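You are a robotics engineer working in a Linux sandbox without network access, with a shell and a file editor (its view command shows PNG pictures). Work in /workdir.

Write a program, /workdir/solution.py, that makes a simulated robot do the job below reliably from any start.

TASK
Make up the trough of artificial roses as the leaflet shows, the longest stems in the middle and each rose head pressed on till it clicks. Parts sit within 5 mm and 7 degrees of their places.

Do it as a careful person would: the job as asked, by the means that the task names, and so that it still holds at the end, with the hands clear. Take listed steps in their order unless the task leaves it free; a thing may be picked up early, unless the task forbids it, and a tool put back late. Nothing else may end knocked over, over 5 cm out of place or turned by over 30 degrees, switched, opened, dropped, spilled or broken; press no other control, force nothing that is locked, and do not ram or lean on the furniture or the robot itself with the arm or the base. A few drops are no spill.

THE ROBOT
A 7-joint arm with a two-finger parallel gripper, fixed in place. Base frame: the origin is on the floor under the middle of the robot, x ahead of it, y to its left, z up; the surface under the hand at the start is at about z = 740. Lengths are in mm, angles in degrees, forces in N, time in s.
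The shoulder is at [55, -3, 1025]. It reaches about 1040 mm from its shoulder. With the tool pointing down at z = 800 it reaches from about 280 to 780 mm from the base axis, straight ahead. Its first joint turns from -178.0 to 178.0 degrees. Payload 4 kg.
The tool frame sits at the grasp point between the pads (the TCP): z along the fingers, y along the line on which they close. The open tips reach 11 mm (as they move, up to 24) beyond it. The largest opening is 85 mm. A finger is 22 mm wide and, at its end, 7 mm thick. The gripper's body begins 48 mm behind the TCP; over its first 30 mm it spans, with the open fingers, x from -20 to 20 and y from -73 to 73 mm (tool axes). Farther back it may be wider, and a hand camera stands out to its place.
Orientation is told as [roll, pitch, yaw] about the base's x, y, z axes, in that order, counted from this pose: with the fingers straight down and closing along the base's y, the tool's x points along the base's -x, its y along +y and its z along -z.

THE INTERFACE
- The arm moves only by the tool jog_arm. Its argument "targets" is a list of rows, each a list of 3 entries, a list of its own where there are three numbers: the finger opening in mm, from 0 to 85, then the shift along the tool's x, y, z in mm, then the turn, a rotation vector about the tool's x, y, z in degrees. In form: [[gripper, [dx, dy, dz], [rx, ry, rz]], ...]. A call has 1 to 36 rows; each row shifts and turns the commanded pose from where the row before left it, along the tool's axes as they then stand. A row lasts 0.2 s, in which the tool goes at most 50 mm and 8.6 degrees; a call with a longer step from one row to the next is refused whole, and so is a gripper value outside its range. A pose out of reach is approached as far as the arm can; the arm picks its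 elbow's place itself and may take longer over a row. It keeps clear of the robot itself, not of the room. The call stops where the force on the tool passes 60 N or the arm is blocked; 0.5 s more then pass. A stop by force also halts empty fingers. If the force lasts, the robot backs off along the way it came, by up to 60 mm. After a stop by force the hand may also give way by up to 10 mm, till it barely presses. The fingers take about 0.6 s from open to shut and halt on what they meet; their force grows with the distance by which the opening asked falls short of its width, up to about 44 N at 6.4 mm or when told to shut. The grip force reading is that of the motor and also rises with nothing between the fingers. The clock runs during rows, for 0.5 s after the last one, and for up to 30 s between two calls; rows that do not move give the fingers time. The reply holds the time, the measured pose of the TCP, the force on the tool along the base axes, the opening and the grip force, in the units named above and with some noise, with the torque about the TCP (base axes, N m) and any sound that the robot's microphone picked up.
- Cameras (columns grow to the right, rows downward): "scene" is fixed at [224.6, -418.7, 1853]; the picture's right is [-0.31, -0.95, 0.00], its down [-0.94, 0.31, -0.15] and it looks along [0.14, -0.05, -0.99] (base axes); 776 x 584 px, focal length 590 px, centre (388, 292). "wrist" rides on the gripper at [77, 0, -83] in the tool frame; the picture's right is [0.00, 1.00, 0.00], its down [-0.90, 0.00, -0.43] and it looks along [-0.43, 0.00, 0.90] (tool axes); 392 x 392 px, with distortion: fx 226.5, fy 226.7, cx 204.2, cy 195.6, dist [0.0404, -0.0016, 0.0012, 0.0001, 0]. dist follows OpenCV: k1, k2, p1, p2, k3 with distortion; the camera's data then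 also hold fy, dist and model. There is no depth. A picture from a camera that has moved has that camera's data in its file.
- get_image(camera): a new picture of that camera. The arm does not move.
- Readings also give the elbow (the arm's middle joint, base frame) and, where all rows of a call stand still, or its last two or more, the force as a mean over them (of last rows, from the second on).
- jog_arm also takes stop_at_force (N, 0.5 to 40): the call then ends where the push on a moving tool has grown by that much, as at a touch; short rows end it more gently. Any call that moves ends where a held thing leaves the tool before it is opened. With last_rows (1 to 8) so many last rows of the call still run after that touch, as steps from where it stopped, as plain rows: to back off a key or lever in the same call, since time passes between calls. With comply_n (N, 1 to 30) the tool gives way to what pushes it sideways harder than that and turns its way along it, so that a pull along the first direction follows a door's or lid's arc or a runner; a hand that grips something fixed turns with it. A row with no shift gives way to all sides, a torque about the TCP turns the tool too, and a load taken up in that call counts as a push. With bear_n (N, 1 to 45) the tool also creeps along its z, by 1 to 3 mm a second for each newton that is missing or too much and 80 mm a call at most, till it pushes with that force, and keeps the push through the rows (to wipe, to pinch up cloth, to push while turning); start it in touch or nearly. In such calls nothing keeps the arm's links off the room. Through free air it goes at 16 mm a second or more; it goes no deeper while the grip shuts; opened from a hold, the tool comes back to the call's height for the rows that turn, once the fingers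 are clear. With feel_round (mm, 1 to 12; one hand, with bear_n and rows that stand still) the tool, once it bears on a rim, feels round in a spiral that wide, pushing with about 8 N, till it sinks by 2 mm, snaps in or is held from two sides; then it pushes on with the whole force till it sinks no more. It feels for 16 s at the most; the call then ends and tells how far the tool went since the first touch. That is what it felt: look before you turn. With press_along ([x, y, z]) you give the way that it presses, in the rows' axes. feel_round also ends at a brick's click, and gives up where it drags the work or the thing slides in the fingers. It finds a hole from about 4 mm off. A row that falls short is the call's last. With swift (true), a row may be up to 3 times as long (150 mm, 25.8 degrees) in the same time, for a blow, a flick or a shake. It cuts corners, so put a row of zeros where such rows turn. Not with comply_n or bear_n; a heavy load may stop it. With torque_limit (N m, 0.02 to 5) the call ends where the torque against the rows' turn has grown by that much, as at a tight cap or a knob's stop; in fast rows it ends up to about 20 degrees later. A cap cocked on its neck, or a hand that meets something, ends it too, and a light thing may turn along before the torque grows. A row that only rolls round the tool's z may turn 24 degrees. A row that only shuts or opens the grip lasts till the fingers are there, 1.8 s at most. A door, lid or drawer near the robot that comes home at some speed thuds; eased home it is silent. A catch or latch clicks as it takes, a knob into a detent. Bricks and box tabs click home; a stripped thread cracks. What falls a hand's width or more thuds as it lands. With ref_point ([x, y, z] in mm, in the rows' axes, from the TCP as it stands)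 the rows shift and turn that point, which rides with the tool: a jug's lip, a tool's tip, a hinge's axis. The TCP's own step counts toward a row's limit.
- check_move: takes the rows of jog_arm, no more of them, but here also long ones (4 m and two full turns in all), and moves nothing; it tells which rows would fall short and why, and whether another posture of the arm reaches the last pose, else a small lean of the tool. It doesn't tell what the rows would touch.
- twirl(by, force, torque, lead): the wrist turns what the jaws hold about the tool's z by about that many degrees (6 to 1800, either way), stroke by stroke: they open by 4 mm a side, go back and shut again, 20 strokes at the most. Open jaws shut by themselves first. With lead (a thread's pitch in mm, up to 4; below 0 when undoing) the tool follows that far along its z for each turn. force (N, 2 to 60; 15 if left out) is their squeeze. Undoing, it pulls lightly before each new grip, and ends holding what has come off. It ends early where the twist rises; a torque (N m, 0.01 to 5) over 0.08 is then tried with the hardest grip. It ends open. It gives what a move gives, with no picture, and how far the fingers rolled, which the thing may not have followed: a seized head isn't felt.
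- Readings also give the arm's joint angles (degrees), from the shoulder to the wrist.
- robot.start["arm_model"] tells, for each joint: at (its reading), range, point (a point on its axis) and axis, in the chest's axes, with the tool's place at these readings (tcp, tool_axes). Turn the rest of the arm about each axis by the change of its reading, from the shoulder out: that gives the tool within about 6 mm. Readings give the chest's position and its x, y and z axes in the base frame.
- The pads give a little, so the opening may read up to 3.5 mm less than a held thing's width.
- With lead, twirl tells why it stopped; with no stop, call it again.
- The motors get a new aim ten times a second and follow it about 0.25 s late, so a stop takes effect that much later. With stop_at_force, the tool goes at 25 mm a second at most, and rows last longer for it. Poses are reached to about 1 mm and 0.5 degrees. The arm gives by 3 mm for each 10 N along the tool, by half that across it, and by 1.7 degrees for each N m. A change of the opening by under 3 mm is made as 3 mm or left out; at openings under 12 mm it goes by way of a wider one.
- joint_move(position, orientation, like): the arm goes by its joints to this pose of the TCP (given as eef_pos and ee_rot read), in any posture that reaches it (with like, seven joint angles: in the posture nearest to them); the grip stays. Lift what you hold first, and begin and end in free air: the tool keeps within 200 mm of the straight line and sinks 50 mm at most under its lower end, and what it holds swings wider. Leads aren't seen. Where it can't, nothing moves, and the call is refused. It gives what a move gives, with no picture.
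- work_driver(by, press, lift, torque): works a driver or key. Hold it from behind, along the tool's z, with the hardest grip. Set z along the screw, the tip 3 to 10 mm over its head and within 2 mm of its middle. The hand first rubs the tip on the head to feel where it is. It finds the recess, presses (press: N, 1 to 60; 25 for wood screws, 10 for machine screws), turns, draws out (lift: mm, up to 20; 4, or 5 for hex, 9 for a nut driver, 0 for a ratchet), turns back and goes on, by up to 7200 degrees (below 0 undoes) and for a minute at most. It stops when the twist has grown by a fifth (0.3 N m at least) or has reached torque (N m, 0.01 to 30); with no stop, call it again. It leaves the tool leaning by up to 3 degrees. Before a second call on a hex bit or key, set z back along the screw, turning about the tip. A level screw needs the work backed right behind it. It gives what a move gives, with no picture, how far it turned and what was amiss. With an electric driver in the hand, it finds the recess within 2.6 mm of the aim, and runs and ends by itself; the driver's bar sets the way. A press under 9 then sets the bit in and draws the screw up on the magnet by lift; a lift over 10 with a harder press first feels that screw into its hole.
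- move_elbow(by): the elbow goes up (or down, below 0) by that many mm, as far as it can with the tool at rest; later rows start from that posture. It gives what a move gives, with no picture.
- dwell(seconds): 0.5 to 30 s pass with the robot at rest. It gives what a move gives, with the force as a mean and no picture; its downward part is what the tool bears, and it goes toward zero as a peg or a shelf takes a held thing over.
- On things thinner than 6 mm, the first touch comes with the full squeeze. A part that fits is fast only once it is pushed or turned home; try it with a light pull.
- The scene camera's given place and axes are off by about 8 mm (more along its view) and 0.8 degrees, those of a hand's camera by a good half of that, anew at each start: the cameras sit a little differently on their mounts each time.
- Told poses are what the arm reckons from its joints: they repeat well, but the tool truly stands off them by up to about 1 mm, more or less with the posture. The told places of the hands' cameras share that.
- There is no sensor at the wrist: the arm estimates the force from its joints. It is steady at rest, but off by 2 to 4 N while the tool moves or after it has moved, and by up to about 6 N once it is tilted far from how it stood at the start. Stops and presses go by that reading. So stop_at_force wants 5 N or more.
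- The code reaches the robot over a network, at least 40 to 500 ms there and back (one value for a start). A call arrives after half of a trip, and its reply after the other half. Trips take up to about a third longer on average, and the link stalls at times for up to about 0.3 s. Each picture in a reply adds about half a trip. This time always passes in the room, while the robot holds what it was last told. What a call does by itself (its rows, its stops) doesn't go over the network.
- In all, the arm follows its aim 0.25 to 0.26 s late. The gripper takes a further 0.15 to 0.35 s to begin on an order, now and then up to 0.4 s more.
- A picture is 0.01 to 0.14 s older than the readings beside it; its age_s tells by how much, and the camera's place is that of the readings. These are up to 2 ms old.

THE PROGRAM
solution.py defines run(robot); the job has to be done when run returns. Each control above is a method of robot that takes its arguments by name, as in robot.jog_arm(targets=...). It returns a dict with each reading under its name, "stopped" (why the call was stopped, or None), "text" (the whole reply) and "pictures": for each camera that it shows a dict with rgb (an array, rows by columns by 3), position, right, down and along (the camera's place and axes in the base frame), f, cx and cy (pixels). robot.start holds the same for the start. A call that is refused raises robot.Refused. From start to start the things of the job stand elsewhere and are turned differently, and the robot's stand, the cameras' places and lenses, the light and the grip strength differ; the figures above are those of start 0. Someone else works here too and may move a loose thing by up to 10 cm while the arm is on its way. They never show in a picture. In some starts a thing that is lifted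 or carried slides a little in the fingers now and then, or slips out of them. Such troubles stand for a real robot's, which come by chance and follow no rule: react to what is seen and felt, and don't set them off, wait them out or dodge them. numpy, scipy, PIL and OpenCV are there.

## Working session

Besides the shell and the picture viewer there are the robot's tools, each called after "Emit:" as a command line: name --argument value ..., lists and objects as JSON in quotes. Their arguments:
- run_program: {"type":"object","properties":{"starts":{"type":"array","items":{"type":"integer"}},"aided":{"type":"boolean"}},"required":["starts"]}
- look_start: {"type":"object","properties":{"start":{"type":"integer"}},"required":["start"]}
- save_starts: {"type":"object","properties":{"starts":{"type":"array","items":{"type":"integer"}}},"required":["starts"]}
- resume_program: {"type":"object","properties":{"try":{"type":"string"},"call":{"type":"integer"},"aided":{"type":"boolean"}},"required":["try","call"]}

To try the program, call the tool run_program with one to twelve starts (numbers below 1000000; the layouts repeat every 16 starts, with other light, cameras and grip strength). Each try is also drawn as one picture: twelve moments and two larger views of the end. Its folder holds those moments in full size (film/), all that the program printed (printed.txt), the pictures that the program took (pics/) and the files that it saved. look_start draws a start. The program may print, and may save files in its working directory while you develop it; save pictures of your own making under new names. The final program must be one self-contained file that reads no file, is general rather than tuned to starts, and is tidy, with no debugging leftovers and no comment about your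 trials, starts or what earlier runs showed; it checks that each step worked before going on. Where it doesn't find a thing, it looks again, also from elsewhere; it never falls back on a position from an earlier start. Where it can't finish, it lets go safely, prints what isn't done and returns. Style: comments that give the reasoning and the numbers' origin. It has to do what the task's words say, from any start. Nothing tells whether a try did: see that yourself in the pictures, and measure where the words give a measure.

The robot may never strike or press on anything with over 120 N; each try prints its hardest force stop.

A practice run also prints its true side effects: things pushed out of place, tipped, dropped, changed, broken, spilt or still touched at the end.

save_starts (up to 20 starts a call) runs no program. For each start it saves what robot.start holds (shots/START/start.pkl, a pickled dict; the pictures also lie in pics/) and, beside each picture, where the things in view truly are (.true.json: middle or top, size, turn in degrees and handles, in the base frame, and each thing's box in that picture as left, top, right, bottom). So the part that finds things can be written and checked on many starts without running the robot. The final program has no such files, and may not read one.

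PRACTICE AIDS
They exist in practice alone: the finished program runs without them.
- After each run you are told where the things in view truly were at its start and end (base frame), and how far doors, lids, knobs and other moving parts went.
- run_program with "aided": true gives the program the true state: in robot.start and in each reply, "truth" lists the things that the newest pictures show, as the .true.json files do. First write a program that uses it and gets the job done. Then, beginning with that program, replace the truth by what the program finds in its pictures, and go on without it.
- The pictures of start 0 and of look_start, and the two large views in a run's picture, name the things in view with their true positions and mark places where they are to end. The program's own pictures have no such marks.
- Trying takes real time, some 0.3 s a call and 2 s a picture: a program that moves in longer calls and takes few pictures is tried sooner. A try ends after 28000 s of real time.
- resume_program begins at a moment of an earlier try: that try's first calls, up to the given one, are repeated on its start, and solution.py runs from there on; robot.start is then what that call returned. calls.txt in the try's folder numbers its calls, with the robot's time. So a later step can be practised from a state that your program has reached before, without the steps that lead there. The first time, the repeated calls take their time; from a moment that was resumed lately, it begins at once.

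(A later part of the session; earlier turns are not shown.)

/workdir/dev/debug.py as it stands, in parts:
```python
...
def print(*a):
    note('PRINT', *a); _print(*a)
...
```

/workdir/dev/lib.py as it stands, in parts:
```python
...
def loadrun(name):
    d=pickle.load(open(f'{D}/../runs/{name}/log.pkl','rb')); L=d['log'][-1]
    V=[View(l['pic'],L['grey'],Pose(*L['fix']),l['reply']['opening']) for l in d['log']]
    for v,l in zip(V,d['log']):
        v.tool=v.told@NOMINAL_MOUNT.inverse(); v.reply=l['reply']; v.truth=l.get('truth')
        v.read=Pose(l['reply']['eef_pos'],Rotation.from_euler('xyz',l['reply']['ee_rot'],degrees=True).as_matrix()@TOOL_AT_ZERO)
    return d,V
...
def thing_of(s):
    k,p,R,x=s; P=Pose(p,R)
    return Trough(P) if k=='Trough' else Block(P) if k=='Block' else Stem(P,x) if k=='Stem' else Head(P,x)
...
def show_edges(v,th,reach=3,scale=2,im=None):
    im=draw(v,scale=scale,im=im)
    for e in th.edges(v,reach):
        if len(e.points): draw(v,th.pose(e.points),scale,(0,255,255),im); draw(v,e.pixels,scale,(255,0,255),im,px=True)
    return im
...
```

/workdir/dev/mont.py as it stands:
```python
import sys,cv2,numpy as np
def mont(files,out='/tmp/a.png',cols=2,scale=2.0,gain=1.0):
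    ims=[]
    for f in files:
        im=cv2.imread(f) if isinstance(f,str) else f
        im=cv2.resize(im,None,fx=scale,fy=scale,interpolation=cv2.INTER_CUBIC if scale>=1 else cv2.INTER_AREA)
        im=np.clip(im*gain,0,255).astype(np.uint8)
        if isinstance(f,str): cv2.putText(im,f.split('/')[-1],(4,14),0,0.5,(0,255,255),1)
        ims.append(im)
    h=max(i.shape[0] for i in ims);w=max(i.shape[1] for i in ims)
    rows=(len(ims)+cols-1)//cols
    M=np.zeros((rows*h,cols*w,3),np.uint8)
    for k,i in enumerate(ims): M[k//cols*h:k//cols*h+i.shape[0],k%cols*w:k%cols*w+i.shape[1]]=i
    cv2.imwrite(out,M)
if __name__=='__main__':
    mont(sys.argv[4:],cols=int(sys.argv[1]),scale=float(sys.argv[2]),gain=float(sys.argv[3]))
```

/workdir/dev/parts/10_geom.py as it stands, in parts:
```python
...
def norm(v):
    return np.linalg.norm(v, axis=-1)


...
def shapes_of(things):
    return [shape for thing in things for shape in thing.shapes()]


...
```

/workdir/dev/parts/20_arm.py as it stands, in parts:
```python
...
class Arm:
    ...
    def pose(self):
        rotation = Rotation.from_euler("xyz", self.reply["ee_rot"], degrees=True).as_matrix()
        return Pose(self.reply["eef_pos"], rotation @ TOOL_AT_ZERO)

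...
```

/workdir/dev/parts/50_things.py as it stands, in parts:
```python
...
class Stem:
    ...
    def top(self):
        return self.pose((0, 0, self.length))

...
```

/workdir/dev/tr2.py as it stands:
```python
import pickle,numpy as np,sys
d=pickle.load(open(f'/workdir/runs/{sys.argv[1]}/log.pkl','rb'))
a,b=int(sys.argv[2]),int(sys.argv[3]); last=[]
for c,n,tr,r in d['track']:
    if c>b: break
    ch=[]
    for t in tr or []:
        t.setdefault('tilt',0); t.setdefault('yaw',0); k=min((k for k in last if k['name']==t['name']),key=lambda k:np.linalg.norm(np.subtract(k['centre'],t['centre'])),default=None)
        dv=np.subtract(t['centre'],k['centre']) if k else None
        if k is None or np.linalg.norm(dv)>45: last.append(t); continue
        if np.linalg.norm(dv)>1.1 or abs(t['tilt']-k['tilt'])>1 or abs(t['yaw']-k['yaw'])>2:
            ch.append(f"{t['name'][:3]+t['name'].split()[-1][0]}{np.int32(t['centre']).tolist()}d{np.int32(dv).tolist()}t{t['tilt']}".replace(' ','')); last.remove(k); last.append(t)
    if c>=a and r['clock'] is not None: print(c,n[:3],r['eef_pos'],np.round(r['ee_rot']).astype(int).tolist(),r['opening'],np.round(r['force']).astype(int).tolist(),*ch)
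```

```bash
cd /workdir && cat dev/parts/20_arm.py dev/parts/40_eye.py
```

```text
# ---------------------------------------------------------------------------------------------
# The arm: reach, clearance, paths
# ---------------------------------------------------------------------------------------------
OPEN = 85.0


class Setback(Exception):
    """A step did not go as planned; the caller looks again and tries anew."""


def finger_tip(opening):
    """How far the tips reach beyond the TCP: they swing on 57.5 mm links, from 11 to 24 mm."""
    return np.sqrt(57.5 ** 2 - (37 - (OPEN - opening) / 2) ** 2) - 33


def hand_balls(opening, mount):
    """Balls (x, y, z, radius in the tool frame) that cover fingers, gripper, camera and wrist."""
    half, tip = opening / 2, finger_tip(opening)
    side = [(x, half + 3.7, tip - back, 3.7) for x in (-7.3, 0, 7.3) for back in (3.7, 11, 18, 26, 34)]
    side += [(x, half + y, tip, 0) for x in (-11, 11) for y in (0, 7)]
    side += [(x, half + y, tip - back, r) for x in (-5, 5) for y, back, r in ((8, 20, 6), (11, 33, 8))]
    inner, outer = np.array([half + 8, tip - 44.5]), np.array([half + 25.5, tip - 51])
    knuckle = np.array([55 + 7 * opening / OPEN, -63 - 24 * opening / OPEN])
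    for t in (0, 0.33, 0.66, 1):
        side += [(x, *(inner + t * ([13, -77] - inner)), 7.5) for x in (-12, 0, 12)]
        side.append((0, *(outer + t * (knuckle - outer)), 11))
    side += [(0, 20, -68, 21), (0, 40, -80, 16), (62, 24, -160, 26)]
    middle = [(0, 0, -68, 21), (0, 0, -100, 41), (0, 0, -128, 42), (0, 0, -165, 49), (0, 0, -205, 49),
              (0, 0, -255, 52), (0, 0, -310, 58), (62, 0, -160, 26), (55, 0, -120, 18),
              (*mount((0, 0, -10)), 23)]
    side = np.array(side, float)
    return np.vstack([side, side * [1, -1, 1, 1], middle])


class Arm:
    """Moves the tool along checked paths, with the elbow up and the wrist bent one way."""

    def __init__(self, robot):
        self.robot = robot
        self.reply = robot.start
        self.aim = self.pose                    # the commanded pose, from which rows count
        self.opening = OPEN                     # the commanded opening
        self.load = None                        # balls of the held thing, in the tool frame
        self.sounds = ""
        self.rng = np.random.default_rng(0)
        model = robot.start["arm_model"]
        joints = np.array(model["point"]) + robot.start["chest position"]
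        self.shoulder = np.array([*joints[0, :2], joints[1, 2]])
        self.upper, self.fore = norm(joints[3] - joints[1]), norm(joints[5] - joints[3])
        self.hand = norm(np.array(model["tcp"]) - model["point"][5])
        self.mount = NOMINAL_MOUNT              # the hand camera in the tool frame

    # ---- readings
    @property
    def pose(self):
        rotation = Rotation.from_euler("xyz", self.reply["ee_rot"], degrees=True).as_matrix()
        return Pose(self.reply["eef_pos"], rotation @ TOOL_AT_ZERO)

    @property
    def force(self):
        return np.array(self.reply["force"], float)

    @property
    def gap(self):
        return self.reply["opening"]

    # ---- kinematics, for arrays of places p and tool directions z
    def _links(self, p, z):
        """Elbow, wrist, the shoulder's distance to it, and the axes of the elbow and wrist joints."""
        wrist = p - self.hand * z
        reach = norm(wrist - self.shoulder)
        out = unit(wrist - self.shoulder)
        hinge = unit(np.cross(UP, out))
        along = np.clip((reach ** 2 + self.upper ** 2 - self.fore ** 2) / (2 * reach), 0, self.upper)
        elbow = (self.shoulder + along[..., None] * out
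                 + np.sqrt(self.upper ** 2 - along ** 2)[..., None] * np.cross(out, hinge))
        return elbow, wrist, reach, hinge, unit(np.cross(wrist - elbow, z))

    def roll(self, p, R):
        """The last joint's angle."""
        pitch = self._links(p, R[..., 2])[4]
        return np.degrees(np.arctan2(np.sum(pitch * R[..., 0], -1), -np.sum(pitch * R[..., 1], -1)))

    def with_roll(self, p, z, roll):
        """The tool's axes for a direction and an angle of the last joint."""
        pitch = self._links(p, z)[4]
        across, roll = np.cross(z, pitch), np.radians(roll)[..., None]
        x = np.sin(roll) * pitch + np.cos(roll) * across
        return np.stack([x, np.cross(z, x), z], axis=-1)

    def ease(self, p, R):
        """How far poses keep from the joints' limits and from postures in which joints race.

        Those are a straight elbow or wrist and an upright upper arm. Below 0 is to be shunned, and
        the reach ends at -4.5. The unit is about a degree; 2 mm of reach count as one.
        """
        z = R[..., 2]
        elbow, wrist, reach, hinge, pitch = self._links(p, z)
        bend = angle(wrist - elbow, z)
        lean = 90 - angle(elbow - self.shoulder, level(wrist - self.shoulder))
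        return np.min([(self.upper + self.fore - 9 - reach) / 2, (reach - 290) / 2, lean - 7,
                       (norm(level(wrist - self.shoulder)) - 220) / 2, bend - 22, 113 - bend,
                       125 - angle(hinge, pitch), 160 - np.abs(self.roll(p, R))], axis=0)

    def gaps(self, p, R, shapes, opening=None, load=None):
        """For each pose and shape, the least distance from hand, forearm and load to it."""
        balls = hand_balls(self.opening if opening is None else opening, self.mount)
        if load is not None:
            balls = np.vstack([balls, load])
        elbow, wrist = self._links(p, R[..., 2])[:2]
        forearm = wrist[:, None] + np.array([0.2, 0.4, 0.7])[:, None] * (elbow - wrist)[:, None]
        centres = np.concatenate([p[:, None] + balls[:, :3] @ R.transpose(0, 2, 1), forearm], axis=1)
        radii = np.r_[balls[:, 3], 55, 55, 55]
        # A ball that stays over 40 from a shape in all these poses needs no closer look.
        middles = centres.mean(axis=0)
        extents = norm(centres - middles).max(axis=0) + radii + 40
        gaps = np.full((len(p), len(shapes)), 40.0)
        for k, shape in enumerate(shapes):
            near = shape.distance(middles) < extents
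            if near.any():
                gaps[:, k] = (shape.distance(centres[:, near]) - radii[near]).min(axis=1, initial=40)
        return gaps

    def clearance(self, p, R, shapes, opening=None, load=None):
        return self.gaps(p, R, shapes, opening, load).min(axis=1)

    # ---- paths
    def _node(self, pose):
        return np.r_[pose.p, pose.z, self.roll(pose.p, pose.R)]

    @staticmethod
    def _length(a, b):
        """The length of a leg; a degree counts as the 3 mm that it moves the hand's far parts."""
        return norm(a[..., :3] - b[..., :3]) + 3 * angle(a[..., 3:6], b[..., 3:6]) + 1.5 * np.abs(a[..., 6] - b[..., 6])

    def effort(self, p, R, start=None):
        """How long the ways to these poses are, from start or from where the tool is."""
        nodes = np.concatenate([p, R[..., 2], self.roll(p, R)[..., None]], axis=-1)
        return self._length(self._node(start or self.aim), nodes)

    def _leg(self, a, b, spacing):
        """Poses from node a to node b. The last joint turns evenly, so it never meets its stop."""
        t = np.linspace(0, 1, 2 + int(self._length(a, b) / spacing))[:, None]
        nodes = a + t * (b - a)
        p, z = nodes[:, :3], unit(nodes[:, 3:6])
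        return p, self.with_roll(p, z, nodes[:, 6])

    def plan(self, goal, shapes, margin):
        """Nodes of a short free path to goal, or None."""
        first, last = self._node(self.aim), self._node(goal)
        ends_p, ends_R = np.array([self.aim.p, goal.p]), np.array([self.aim.R, goal.R])
        tight = self.gaps(ends_p, ends_R, shapes, load=self.load)
        stiff = min(self.ease(ends_p, ends_R).min() - 1, 0)

        def free(a, b):
            p, R = self._leg(a, b, 14)
            if self.ease(p, R).min() < stiff:
                return False
            # Where an end is itself tight, the margin grows from what it has: steeply up to 0, then slowly.
            away = norm(p[:, None] - ends_p)[..., None]
            need = np.minimum(tight + 0.6 * away, np.maximum(tight, 0) + 0.12 * away).min(axis=1) - 1
            return all(np.all(self.gaps(p[k::4], R[k::4], shapes, load=self.load) >= need[k::4].clip(max=margin))
                       for k in (2, 0, 1, 3) if len(p) > k)

        def cost(route):
            return sum(self._length(a, b) + 40 for a, b in zip(route, route[1:]))

        def stray(node, spread):
            shift = np.r_[self.rng.normal(0, spread, 2), abs(self.rng.normal(0, spread))]
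            lean = node[3:6] + self.rng.normal(0, spread / 500, 3) - self.rng.uniform(0, spread / 100) * UP
            return np.r_[node[:3] + shift, unit(lean), np.clip(node[6] + self.rng.normal(0, spread / 4), -150, 150)]

        def moved(node, by):
            return np.r_[node[:3] + by, node[3:]]

        if free(first, last):
            return [first, last]
        routes = []
        for rise in (25, 60, 110, 170):
            top = max(first[2], last[2]) + rise
            routes += [[first, moved(first, (top - first[2]) * UP), moved(last, (top - last[2]) * UP), last],
                       [first, moved(first, -rise * first[3:6]), moved(last, -rise * last[3:6]), last]]
        routes += [[first, stray(first + self.rng.uniform() * (last - first), 90), last] for _ in range(60)]
        for route in sorted(routes, key=cost):
            if all(free(a, b) for a, b in zip(route, route[1:])):
                return route
        # No simple route: grow a tree of free legs from either end until they can be joined.
        trees = [[[first]], [[last]]]
        for k in range(700):
            mine, other = trees[k % 2], trees[1 - k % 2]
            branch = mine[self.rng.integers(len(mine))]
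            node = stray(branch[-1], self.rng.choice([30, 60, 120]))
            if not free(branch[-1], node):
                continue
            mine.append(branch + [node])
            for twig in sorted(other, key=lambda b: self._length(b[-1], node))[:2]:
                if free(node, twig[-1]):
                    route = (mine[-1] + twig[::-1])[::-1 if k % 2 else 1]
                    short = [0]
                    while short[-1] < len(route) - 1:
                        short.append(next(j for j in range(len(route) - 1, short[-1], -1)
                                          if j == short[-1] + 1 or free(route[short[-1]], route[j])))
                    return [route[j] for j in short]
        return None

    # ---- moves
    def _take(self, reply):
        self.reply = reply
        self.sounds += "".join(line for line in reply["text"].splitlines() if line.startswith("heard"))

    def follow(self, poses, **options):
        """Runs one row for each pose; gives the reason if the call was stopped."""
        for at in range(0, len(poses), 36):
            rows, last = [], self.aim
            for pose in poses[at:at + 36]:
                rows.append([self.opening, last.local(pose.p).tolist(), last.turn_to(pose).tolist()])
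                last = pose
            self._take(self.robot.jog_arm(targets=rows, **options))
            self.aim = last
            if self.reply["stopped"] or "out of reach" in self.reply["text"]:
                self.aim = self.pose
                return self.reply["stopped"] or "fell short"
        return None

    def line(self, goal, step=25.0, **options):
        """Moves straight to goal by rows of at most step mm."""
        return self.follow(self.aim.steps_to(goal, step, 6), **options)

    def travel(self, goal, shapes, must=True):
        """Goes to goal round the shapes; tells whether there was a way."""
        route = self.plan(goal, shapes, 18) or self.plan(goal, shapes, 9)
        if route is None:
            if must:
                raise Setback("there is no free way")
            return False
        poses = []
        for a, b in zip(route, route[1:]):
            leg = [Pose(*pose) for pose in zip(*self._leg(a, b, 5))]
            kept = [leg[0]]
            for pose, after in zip(leg[1:], leg[2:]):
                if norm(after.p - kept[-1].p) > 42 or norm(kept[-1].turn_to(after)) > 8:
                    kept.append(pose)
            # The arm follows 0.25 s late; a row at rest keeps it from cutting the corner.
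            poses += kept[1:] + [leg[-1], leg[-1]]
        poses.pop()
        # The elbow swings out as the wrist goes round the base, so it is raised every 30 degrees.
        wrists = np.array([level(pose.p - self.hand * pose.z - self.shoulder) for pose in [self.aim] + poses])
        swing = np.cumsum(angle(wrists[:-1], wrists[1:]))
        stage = np.floor(swing / (swing[-1] + 0.01) * np.ceil(swing[-1] / 30))
        for k in np.unique(stage):
            stopped = self.follow([pose for pose, s in zip(poses, stage) if s == k])
            self.raise_elbow()
            if stopped:
                raise Setback(f"a move ended early: {stopped}")
        return True

    def raise_elbow(self):
        """Brings the elbow back over the arm's plane, where the reach model has it."""
        if norm(self._links(self.aim.p, self.aim.z)[0] - self.reply["elbow"]) > 35:
            with contextlib.suppress(self.robot.Refused):
                self._take(self.robot.move_elbow(by=150.0))

    def grip(self, opening):
        self.opening = float(opening)
        return self.follow([self.aim])


# ---------------------------------------------------------------------------------------------
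# The hand camera: where to look from, its calibration, and depth from three pictures
# ---------------------------------------------------------------------------------------------
def finger_outline(opening):
    """Edges of the open fingers in the tool frame, each directed from its light to its dark side."""
    half, tip = opening / 2, finger_tip(opening)
    lines = [((-11, 0, -6), (-11, 0, -33), EX, 12), ((-6, 0, -0.86), (5, 0, -0.86), -UP, 4),
             ((11, 1.35, -6), (11, 1.35, -35), -EY, 12), ((11, 6.48, -18), (11, 6.48, -35), EY, 8),
             ((9, 0, -1.92), (9, 1.5, -1.92), -UP, 2), ((11, 2.6, -38.39), (11, 5.4, -38.39), -UP, 3)]
    rows = np.array([[point + (0, half, tip), unit(np.subtract(b, a)), dark]
                     for a, b, dark, count in lines for point in np.linspace(a, b, count)])
    return np.moveaxis(np.vstack([rows, rows * [1, -1, 1]]), 1, 0)


class Eye:
    """Takes pictures with the hand camera from places that the arm can safely reach."""

    def __init__(self, robot, arm):
        self.robot, self.arm = robot, arm
        self.grey, self.fix, self.last = None, Pose(), None

    def snap(self):
        view = View(self.robot.get_image(camera="wrist")["pictures"]["wrist"], self.grey, self.fix, self.arm.gap)
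        # The picture tells where the tool has come to rest; the next moves count from there.
        view.tool = self.arm.aim = view.told @ NOMINAL_MOUNT.inverse()
        if self.arm.load is not None:
            view.screens = [Cloud(view.tool(self.arm.load[:, :3]), 11)]
        self.last = view
        return view

    def foresee(self, tool):
        """The last picture's camera, as it would stand with the tool at that pose."""
        view = copy.copy(self.last)
        view.told = tool @ NOMINAL_MOUNT
        return view

    def look(self, target, distance, tilts, shapes, earlier=(), axis=None, screens=(), roll=None, toward=None):
        """Takes a picture of the target points, from a direction unlike the earlier pictures'.

        tilts are the angles from the vertical to choose from. For a long thing, give its axis:
        then only the direction round that counts. screens are shapes that could hide the target.
        roll (of the last joint) and toward (the direction to the camera) are wishes.
        """
        arm, target = self.arm, np.atleast_2d(target)
        middle = target.mean(axis=0)
        backs = unit(np.array([heading(a) * np.sin(np.radians(t)) + UP * np.cos(np.radians(t))
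                               for t in tilts for a in range(0, 360, 20)]))
        across = (lambda v: unit(v)) if axis is None else (lambda v: unit(np.cross(v, axis)))
        worth = np.zeros(len(backs))
        for view in earlier:
            likeness = across(backs) @ across(view.pose.p - middle)
            worth += 1200 * (np.abs(likeness) if axis is not None else np.maximum(likeness, 0)) ** 4
        if axis is not None:
            worth += 500 * (backs @ axis) ** 2
        if screens:
            worth += 2500 * hidden(target, (middle + distance * backs)[:, None], screens).mean(axis=1)
        if toward is not None:
            worth += 25 * angle(backs, toward)
        # The fingers fill the picture's lower corners, so the target goes 4 to 20 degrees above its middle.
        rays = [arm.mount.R @ (0, -np.sin(np.radians(a)), np.cos(np.radians(a))) for a in (4, 12, 20)]
        spins = Rotation.from_euler("z", range(0, 360, 20), degrees=True).as_matrix()
        turns = np.array([spin @ axes(ray, EX).T for ray in rays for spin in spins])
        R = np.concatenate([axes(-back, EX) @ turns for back in backs])
        for farther in (1, 1.25, 1.6, 2.1):
            p = np.repeat(middle + farther * distance * backs, len(turns), axis=0) - R @ arm.mount.p
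            ease = arm.ease(p, R)
            cost = np.repeat(worth, len(turns)) + arm.effort(p, R) + 15 * np.maximum(15 - ease, 0)
            if roll is not None:
                cost += 10 * np.abs(arm.roll(p, R) - roll)
            order = [k for k in np.argsort(cost) if ease[k] > 2]
            for batch in (order[at:at + 40] for at in range(0, len(order), 40)):
                clear = arm.clearance(p[batch], R[batch], shapes, load=arm.load) > 22
                for k in np.array(batch)[clear][:1]:
                    if arm.travel(Pose(p[k], R[k]), shapes, must=False):
                        return self.snap()
        raise Setback("there is no place to look from")

    def around(self, count, target, distance, tilts, shapes, earlier=(), **wishes):
        """The earlier pictures and count more."""
        views = list(earlier)
        for _ in range(count):
            views.append(self.look(target, distance, tilts, shapes, views, **wishes))
        return views

    def triple(self, target, distance, tilts, shapes, **wishes):
        """Three pictures for relief(), 45 mm apart; the steps lead back toward the robot."""
        views = [self.look(target, distance, tilts, shapes, **wishes)]
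        start, inward = self.arm.aim, unit(level(self.arm.shoulder - self.arm.aim.p))
        for side in (45, -45):
            self.arm.line(start.shifted(turn(UP, side) @ inward * 45))
            views.append(self.snap())
        return views

    def calibrate(self, views, trough):
        """Finds how the camera truly sits; gives the agreement of the trough's edges.

        The trough's rim, seen with the hand turned different ways, must stay in one place, and
        the fingers must show where they are known to be.
        """
        self.grey = np.median([table_grey(view.raw) for view in views], axis=0)
        for view in views:
            view.balance(self.grey)
        hand = copy.copy(views[0])
        hand.told, hand.opening, hand.masks = NOMINAL_MOUNT, None, {}
        fingers = np.mean([view.rgb.mean(axis=2) for view in views], axis=0)
        outline = finger_outline(views[0].opening)
        # The camera may sit 10 mm off, 20 px at the fingers: first try every shift, in steps of 1 mm.
        hand.fix, shifts = Pose(), grid(*[np.arange(-16, 17)] * 3).reshape(-1, 1, 3)
        normal = hand.normals(*outline)[1]
        pixels = hand.pixels(NOMINAL_MOUNT.local(outline[0]) - shifts)
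        fall = hand.at(fingers, pixels - normal) - hand.at(fingers, pixels + normal)
        start, x = trough.pose, np.r_[shifts[np.clip(fall, -0.05, 0.05).sum(axis=1).argmax(), 0], np.zeros(9)]

        def adopt(x):
            self.fix, trough.pose = Pose().nudged(x[:6]), start.nudged(x[6:])
            for view in views + [hand]:
                view.fix = self.fix

        def residuals(x):
            adopt(x)
            return np.concatenate([e.errors(trough.pose) for e in rim] + [3 * own.errors(Pose())])

        for reach in (9, 7, 5, 4, 3, 3, 2, 2):
            adopt(x)
            rim = [e for view in views for e in trough.edges(view, reach)]
            own = Edges(hand, Pose(), fingers, outline, 2.5, 0.01)
            x = solve(residuals, x, (8, 8, 8, 1, 1, 1) + trough.GIVE, reach / 4)
            for view in views:
                view.masks = {}
        adopt(x)
        self.arm.mount = NOMINAL_MOUNT @ self.fix
        return min(agreement(rim, trough.pose), agreement([own], Pose()))


def relief(views):
    """Points on patterned surfaces, and their colours' names, from three pictures taken close together.

    The other two are warped onto the first for one depth after another; a pixel's depth is the
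    one at which its surroundings match both.
    """
    first = views[0]
    matrix = np.array([[first.focal[0], 0, first.centre[0]], [0, first.focal[1], first.centre[1]], [0, 0, 1]])
    images = [cv2.undistort(np.sqrt(view.rgb.mean(axis=2)), matrix, view.dist) for view in views]
    shown = [cv2.undistort(np.float32(view.unmasked()), matrix, view.dist) for view in views]

    def mean(image):
        return cv2.blur(image, (7, 7))

    def spread(image):
        return np.sqrt(np.maximum(mean(image * image) - mean(image) ** 2, 0) + 0.004 ** 2)

    nearness, scores = np.linspace(1 / 1200, 1 / 110, 100), []
    for w in nearness:
        matches = []
        for view, image, valid in list(zip(views, images, shown))[1:]:
            step = view.pose.inverse() @ first.pose
            warp = matrix @ (step.R + np.outer(step.p, UP) * w) @ np.linalg.inv(matrix)
            image, valid = (cv2.warpPerspective(i, warp, tuple(first.size), flags=cv2.INTER_LINEAR | cv2.WARP_INVERSE_MAP)
                            for i in (image, valid))
            match = (mean(image * images[0]) - mean(image) * mean(images[0])) / (spread(image) * spread(images[0]))
            matches.append(np.where(mean(valid * shown[0]) > 0.999, match, 0))
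        scores.append(np.minimum(*matches))
    scores = np.array(scores)
    best, top = scores.argmax(axis=0), scores.max(axis=0)
    rival = np.where(np.abs(np.arange(len(nearness))[:, None, None] - best) > 3, scores, -1).max(axis=0)
    depth = np.where((top > 0.8) & (top - rival > 0.08), best, -1).astype(np.int16)
    cv2.filterSpeckles(depth, -1, 80, 1)
    rows, columns = np.nonzero(depth > 0)
    local = np.c_[columns, rows, np.ones(len(rows))] @ np.linalg.inv(matrix).T / nearness[depth[rows, columns], None]
    names = ("green", "pink", "yellow", "clay", "wood")
    return first.pose(local), np.select([first.at(first.mask(n), first.pixels(local), False) for n in names], names, "white")
```

```bash
cd /workdir && grep -n "measure 8[0-5] \|measure 79 \|gauge 7[7-9] \|gauge 8[0-3] \|lower left" runs/024_start41/notes.txt | tail -22; echo; grep -n "measure 8[0-5] \|gauge 79\|gauge 8[0-3] " runs/024_start36/notes.txt
cat > /tmp/a.py <<'E'
import sys; sys.path.insert(0,'/workdir/dev')
from lib import *
ims=[]
for run,ks in (('024_start41',(80,84)),('024_start36',(82,))):
    d,V=loadrun(run)
    for k in ks:
        f=d['fits'][k]; th=thing_of(f['after'][0]); b=thing_of(f['before'][0])
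        sc=[thing_of(s) for s in f['scene']]
        th.screens=shapes_of([t for t in sc if norm(t.pose.p-b.pose.p)>0.01])
        print(run,k,f['views'],b.pose.p.round(1),b.top.round(1),th.pose.p.round(1),th.top.round(1))
        for n in f['views']:
            ims.append(show_edges(V[n],th,2,2))
mont(ims,cols=3,scale=0.7)
E
python3 /tmp/a.py
```

```text
74:[218|p61] lower left 1.2 force [-1.6  0.8  4.9]
85:[249|p69] lower left -0.5 force [0.3 0.5 3.9]
97:[279|p77] lower left 1.9 force [-0.2  0.7  5.8]
108:[309|p85] lower left 2.2 force [-1.4  1.3  4.3]
122:[343|p93] lower left 5.8 force [-1.9  0.   2.9]
135:[378|p100] lower left 5.7 force [-0.2  0.5  1.4]
148:[415|p107] lower left 5.6 force [-0.5  1.1  7.5]
161:[446|p114] lower left 5.3 force [-1.2  1.3  2.6]
170:[476|p119] gauge 77 white rose head err[-0.3 -0.1 -1. ] t0.2/1 q0.92 tip moved [ 0.4 -0.4  0.9] [ 0.1 -0.  -0.1]
171:[478|p120] gauge 78 white rose head err[-1.1 -0.2 -1.4] t0.4/1 q0.92 tip moved [-0.1 -0.1 -0.1] [ 0. -0. -0.]
172:[478|p120] measure 79 [119, 120] trough err[-0.8 -0.  -0.5] t0.0/0 q0.84 moved 0.5
173:[478|p120] measure 80 [119, 120] long stem err[-3.1  2.2 -0. ] t1.0/0 q0.59 moved 2.6
175:[482|p121] lower left 13.9 force [-0.2  0.2  2.1]
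176:[485|p122] gauge 81 white rose head err[-0.9 -0.2 -2.1] t0.5/1 q0.92 tip moved [0.1 0.1 0.1] [-0.  0.  0.]
177:[487|p123] gauge 82 white rose head err[ 0.1 -0.2 -1.3] t0.0/1 q0.85 tip moved [-0.3  0.  -0.5] [-0. -0.  0.]
178:[487|p123] measure 83 [122, 123] trough err[-0.4  0.4 -0.6] t0.0/0 q0.71 moved 0.6
179:[487|p123] measure 84 [122, 123] long stem err[-5.4 -6.1 -0.2] t3.3/0 q0.69 moved 2.4
180:[491|p124] lower left 3.9 force [-1.4  1.   7.2]
182:[508|p125] lower left 0.3 force [-3.4  2.5  2. ]
183:[535|p135] measure 85 [126, 127, 128, 129, 130, 131, 132, 133, 134, 135] trough [ 362.8 -530.2  771.1] t0.0 q0.87 moved 18.5
202:[566|p144] lower left 4.9 force [-0.7  0.7  7.5]
217:[601|p151] lower left 5.7 force [0.3 0.8 2.8]

176:[499|p123] gauge 79 pink rose head err[ 0.1  0.2 -1.4] t0.3/0 q1.00 tip moved [0.1 0.1 0.2] [-0.  0.  0.]
177:[501|p124] gauge 80 pink rose head err[ 0.2  0.2 -1.1] t0.2/0 q0.92 tip moved [-0.2 -0.2 -0.3] [ 0.1 -0.  -0. ]
178:[501|p124] measure 81 [123, 124] trough err[-0.5  0.1 -0.9] t0.0/0 q0.89 moved 0.5
179:[501|p124] measure 82 [123, 124] medium stem err[ 0.  -2.6 -0.5] t1.9/0 q0.62 moved 2.1
183:[550|p137] measure 83 [128, 129, 130, 131, 132, 133, 134, 135, 136, 137] trough [ 483.6 -414.2  771.2] t0.0 q0.95 moved 0.7
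024_start41 80 [119, 120] [ 394.6 -504.2  772.6] [ 399.8 -500.9  957.5] [ 396.3 -502.4  772.5] [ 397.4 -499.3  957.5]
024_start41 84 [122, 123] [ 396.7 -501.9  772.4] [ 397.9 -498.9  957.4] [ 395.3 -503.9  772.4] [ 393.8 -514.3  957.1]
024_start36 82 [123, 124] [ 429.7 -469.7  772.1] [ 433.4 -469.9  927. ] [ 429.7 -471.8  772.1] [ 434.3 -469.3  927. ]
```

View /tmp/a.png

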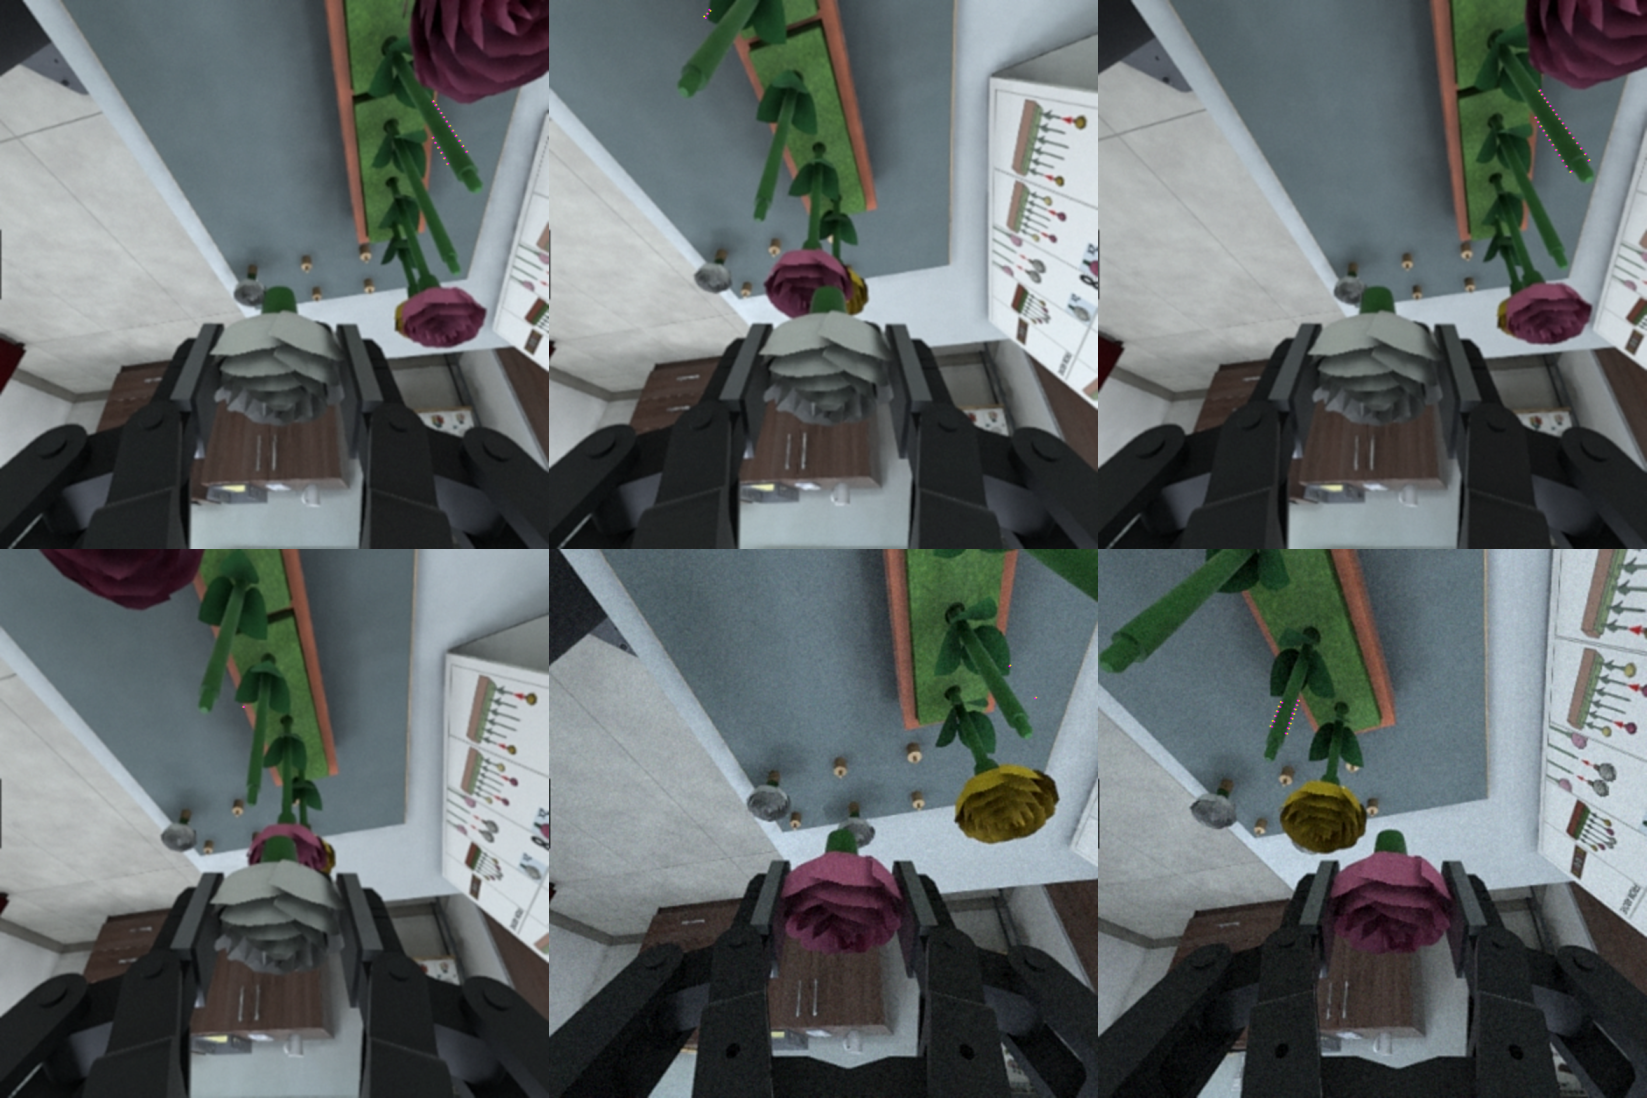

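```bash
cd /workdir && python3 dev/lean.py $(ls runs | grep 024_) ; cat dev/parts/10_geom.py | sed -n 1,152p | grep -n "def \|^class " | head -50
```

```text
32 final [0.1, 1.0, 1.3, 2.2, 1.0, 0.9]
33 final [0.9, 0.0, 0.9, 0.1, 1.4, 0.9]
34 final [0.1, 1.0, 0.9, 0.1, 3.6, 1.3] 
   4: 465H(2,-2) 481(2,-2) 498H(2,-2) 512H(0,-3) 513(1,-4)
35 final [0.9, 5.1, 1.3, 0.9, 1.0, 0.1] 
   1: 551H(0,0) 568H(-2,-1) 569(-4,-3) 585H(-4,-3) 600(-4,-3)
36 final [1.9, 0.0, 4.0, 0.1] 
   4: 497H(-4,4) 505H(-7,6) 506H(-3,3)
37 final [0.9, 0.0, 1.3, 1.3, 1.0, 0.9]
38 final [1.3, 0.0, 4.9, 0.1, 0.0, 0.1] 
   2: 513H(1,2) 516(2,4) 537H(3,4) 552(3,4)
39 final [0.9, 1.0, 0.9, 0.9, 1.0, 0.1]
40 final [0.9, 1.0, 1.3, 0.9, 0.0, 0.9]
41 final [4.9, 5.8, 5.5, 0.7, 1.0, 0.7] 
   0: 509(-0,-5) 557H(-0,-5) 572(-0,-5) 592H(-0,-5) 607(-0,-5) 
   1: 509(0,-6) 557H(0,-6) 572(1,-6) 592H(1,-6) 607(1,-6) 
   2: 569H(0,1) 571H(-1,-1) 572(5,3) 592H(5,2) 607(5,3)
42 final [1.4, 0.0, 0.0, 0.0, 5.1, 4.2] 
   4: 612H(1,1) 630(1,1) 645H(1,1) 662H(-1,0) 664(1,-5) 
   5: 612H(1,1) 630(1,1) 645H(1,1) 660H(-1,-0) 664(3,-3)
44 final [0.9, 1.0, 0.9, 0.9, 1.0, 0.9]
9:def norm(v):
13:def unit(v):
18:def level(v):
23:def heading(degrees):
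27:def angle(a, b):
31:def turn(axis, degrees):
35:def axes(z, x_hint):
44:class Pose:
47:    def __init__(self, p=(0, 0, 0), R=None):
55:    def __matmul__(self, other):
58:    def __call__(self, points):
61:    def local(self, points):
64:    def inverse(self):
67:    def shifted(self, by):
70:    def nudged(self, step):
74:    def turn_to(self, other):
77:    def steps_to(self, other, length, degrees):
85:class Box:
86:    def __init__(self, pose, size):
89:    def distance(self, points):
94:class Rod:
97:    def __init__(self, a, b, radius):
100:    def distance(self, points):
106:class Drum:
109:    def __init__(self, pose, low, high, radius):
112:    def distance(self, points):
118:class Cloud:
121:    def __init__(self, points, radius):
124:    def distance(self, points):
130:class Slab:
133:    def __init__(self, z):
136:    def distance(self, points):
140:def distance(shapes, points):
144:def shapes_of(things):
148:def crowd_middle(points, radius):
```

```bash
cd /workdir && python3 dev/tr2.py 024_start42 654 666; echo; python3 dev/tr2.py 024_start35 562 571; echo;  python3 dev/tr2.py 024_start38 508 518; echo; python3 dev/tr2.py 024_start34 507 514
```

```text
655 jog [537.9, -123.4, 1007.6] [0, -25, -90] 43.6 [0, 1, 2] whih[538,-127,993]d[0,1,-8]t0
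656 mov [537.9, -123.8, 1007.3] [0, -25, -90] 43.6 [0, 1, 1]
658 jog [537.7, -122.6, 999.1] [1, -25, -90] 43.6 [0, -1, -1] whih[538,-126,985]d[0,1,-8]t0
659 jog [537.9, -122.7, 985.9] [0, -25, -90] 43.6 [0, 0, 2] whih[538,-126,971]d[0,0,-14]t0 whih[537,-73,970]d[1,1,0]t0
660 jog [537.9, -124.4, 985.4] [1, -25, -90] 43.6 [-1, 0, 14] whih[538,-128,971]d[0,-2,0]t0
661 jog [539.0, -124.2, 985.0] [1, -25, -90] 43.6 [1, 0, 15] lons[535,-129,865]d[1,-1,0]t1 whih[539,-128,970]d[1,0,-1]t0
662 jog [538.5, -123.5, 984.1] [0, -25, -90] 43.6 [-2, 2, 19] whih[539,-127,969]d[0,1,-1]t0
663 jog [537.4, -124.0, 984.4] [0, -25, -90] 43.6 [0, 1, 2] whih[537,-127,970]d[-2,0,1]t0
664 jog [537.1, -124.5, 983.7] [0, -25, -90] 54.0 [0, 1, 1] meds[539,-179,851]d[-3,-1,1]t2 lons[533,-129,865]d[-2,0,0]t0 shos[533,-229,835]d[-1,-2,0]t2 yelh[534,-232,910]d[-4,-3,0]t2 pinh[532,-179,940]d[-6,-1,0]t2
665 jog [537.2, -124.5, 983.8] [0, -25, -90] 54.0 [0, 1, 1]
666 jog [537.1, -104.6, 1024.7] [0, -25, -90] 54.0 [0, 0, 1]

562 jog [502.4, -465.8, 984.6] [0, -25, -120] 42.5 [0, 1, 6] whih[502,-467,971]d[0,0,-17]t0
563 jog [504.0, -464.7, 984.2] [0, -25, -120] 42.5 [-1, 1, 9] lons[504,-471,865]d[1,-1,0]t0 whih[503,-466,971]d[1,1,0]t0
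564 jog [504.3, -465.1, 984.0] [0, -25, -120] 42.5 [-1, 1, 13]
565 jog [504.0, -464.8, 983.8] [1, -26, -120] 42.5 [0, 2, 15]
566 jog [504.3, -465.0, 983.6] [1, -26, -121] 42.5 [0, 1, 17] whih[504,-467,970]d[1,-1,-1]t1
567 jog [504.1, -465.4, 982.9] [0, -26, -120] 42.5 [-1, 2, 20] whih[503,-467,969]d[-1,0,-1]t0
568 jog [504.0, -464.2, 983.8] [0, -25, -120] 42.5 [-1, 0, 2] shos[572,-394,835]d[1,-1,0]t0 meds[541,-426,850]d[1,1,0]t1 pinh[540,-428,940]d[1,3,0]t1 whih[503,-466,970]d[0,1,1]t0
569 jog [503.8, -463.0, 982.6] [0, -25, -120] 54.1 [-1, 1, 0] lons[504,-469,865]d[0,2,0]t0 meds[541,-423,850]d[0,3,0]t2 pinh[540,-424,940]d[0,4,0]t2
570 jog [503.8, -463.0, 982.7] [0, -25, -120] 54.1 [-1, 1, 0] lons[503,-470,865]d[-1,-1,0]t0 yelh[576,-393,910]d[1,1,0]t0 whih[502,-467,970]d[-1,-1,0]t0
571 jog [513.6, -447.1, 1023.4] [0, -25, -120] 54.1 [1, 2, 0]

509 jog [433.8, -467.0, 1000.7] [0, -25, -135] 42.4 [2, 2, -1] whih[432,-468,986]d[0,0,-7]t1
510 jog [433.1, -467.4, 985.7] [0, -25, -136] 42.4 [2, -1, 4] lons[429,-466,865]d[1,-1,0]t0 whih[432,-469,971]d[0,-1,-15]t1
511 jog [434.7, -467.2, 985.3] [0, -25, -136] 42.4 [0, 1, 8] whih[433,-468,971]d[1,1,0]t0
512 jog [434.9, -467.6, 985.2] [1, -25, -136] 42.4 [0, 0, 10]
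513 jog [434.9, -467.7, 985.2] [1, -25, -136] 42.4 [0, 1, 13] whih[434,-469,970]d[1,-1,-1]t0
514 jog [435.2, -467.6, 984.2] [1, -25, -136] 42.4 [0, -1, 16]
515 jog [435.4, -466.2, 985.2] [0, -25, -135] 42.4 [1, -2, -1] mosb[469,-430,782]d[1,1,0]t0 meds[473,-428,850]d[0,3,0]t0 lons[430,-464,865]d[1,2,0]t1 shos[503,-389,835]d[1,3,0]t1 yelh[506,-391,910]d[0,3,0]t1 pinh[469,-429,940]d[0,3,0]t0
516 jog [435.4, -466.2, 985.1] [0, -25, -135] 54.0 [1, -1, -2] lons[430,-466,866]d[0,-2,1]t1 yelh[506,-393,910]d[0,-2,0]t0
517 jog [435.4, -466.2, 985.2] [0, -25, -135] 54.0 [1, -1, -2] shos[503,-391,835]d[0,-2,0]t0 whih[433,-471,970]d[-1,-2,0]t2
518 jog [449.1, -452.3, 1025.9] [0, -25, -135] 54.0 [1, 1, -4]

507 jog [508.7, -400.2, 985.0] [-1, -25, -135] 42.5 [0, 1, 2] whih[507,-402,971]d[1,-1,-13]t2
508 jog [504.9, -397.4, 984.5] [1, -25, -135] 42.5 [1, 1, 11] lons[505,-395,865]d[-2,1,0]t1 whih[503,-399,971]d[-4,3,0]t0
509 jog [504.4, -397.5, 984.3] [1, -25, -135] 42.5 [1, 1, 15]
510 jog [505.2, -397.5, 984.1] [1, -25, -135] 42.5 [0, 1, 18] whih[504,-399,970]d[1,0,-1]t0 yelh[430,-470,910]d[1,1,0]t0
511 jog [505.1, -397.7, 983.2] [1, -25, -135] 42.5 [0, 2, 21]
512 jog [504.6, -397.0, 983.7] [1, -25, -135] 42.5 [0, 0, 4] pinh[464,-432,940]d[1,2,0]t1 yelh[429,-471,910]d[-1,-1,0]t0
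513 jog [503.9, -396.4, 981.8] [0, -25, -135] 54.0 [0, 1, 1] whih[502,-398,970]d[-2,1,0]t0
514 jog [503.9, -396.4, 981.7] [0, -25, -135] 54.0 [0, 1, 1]
```

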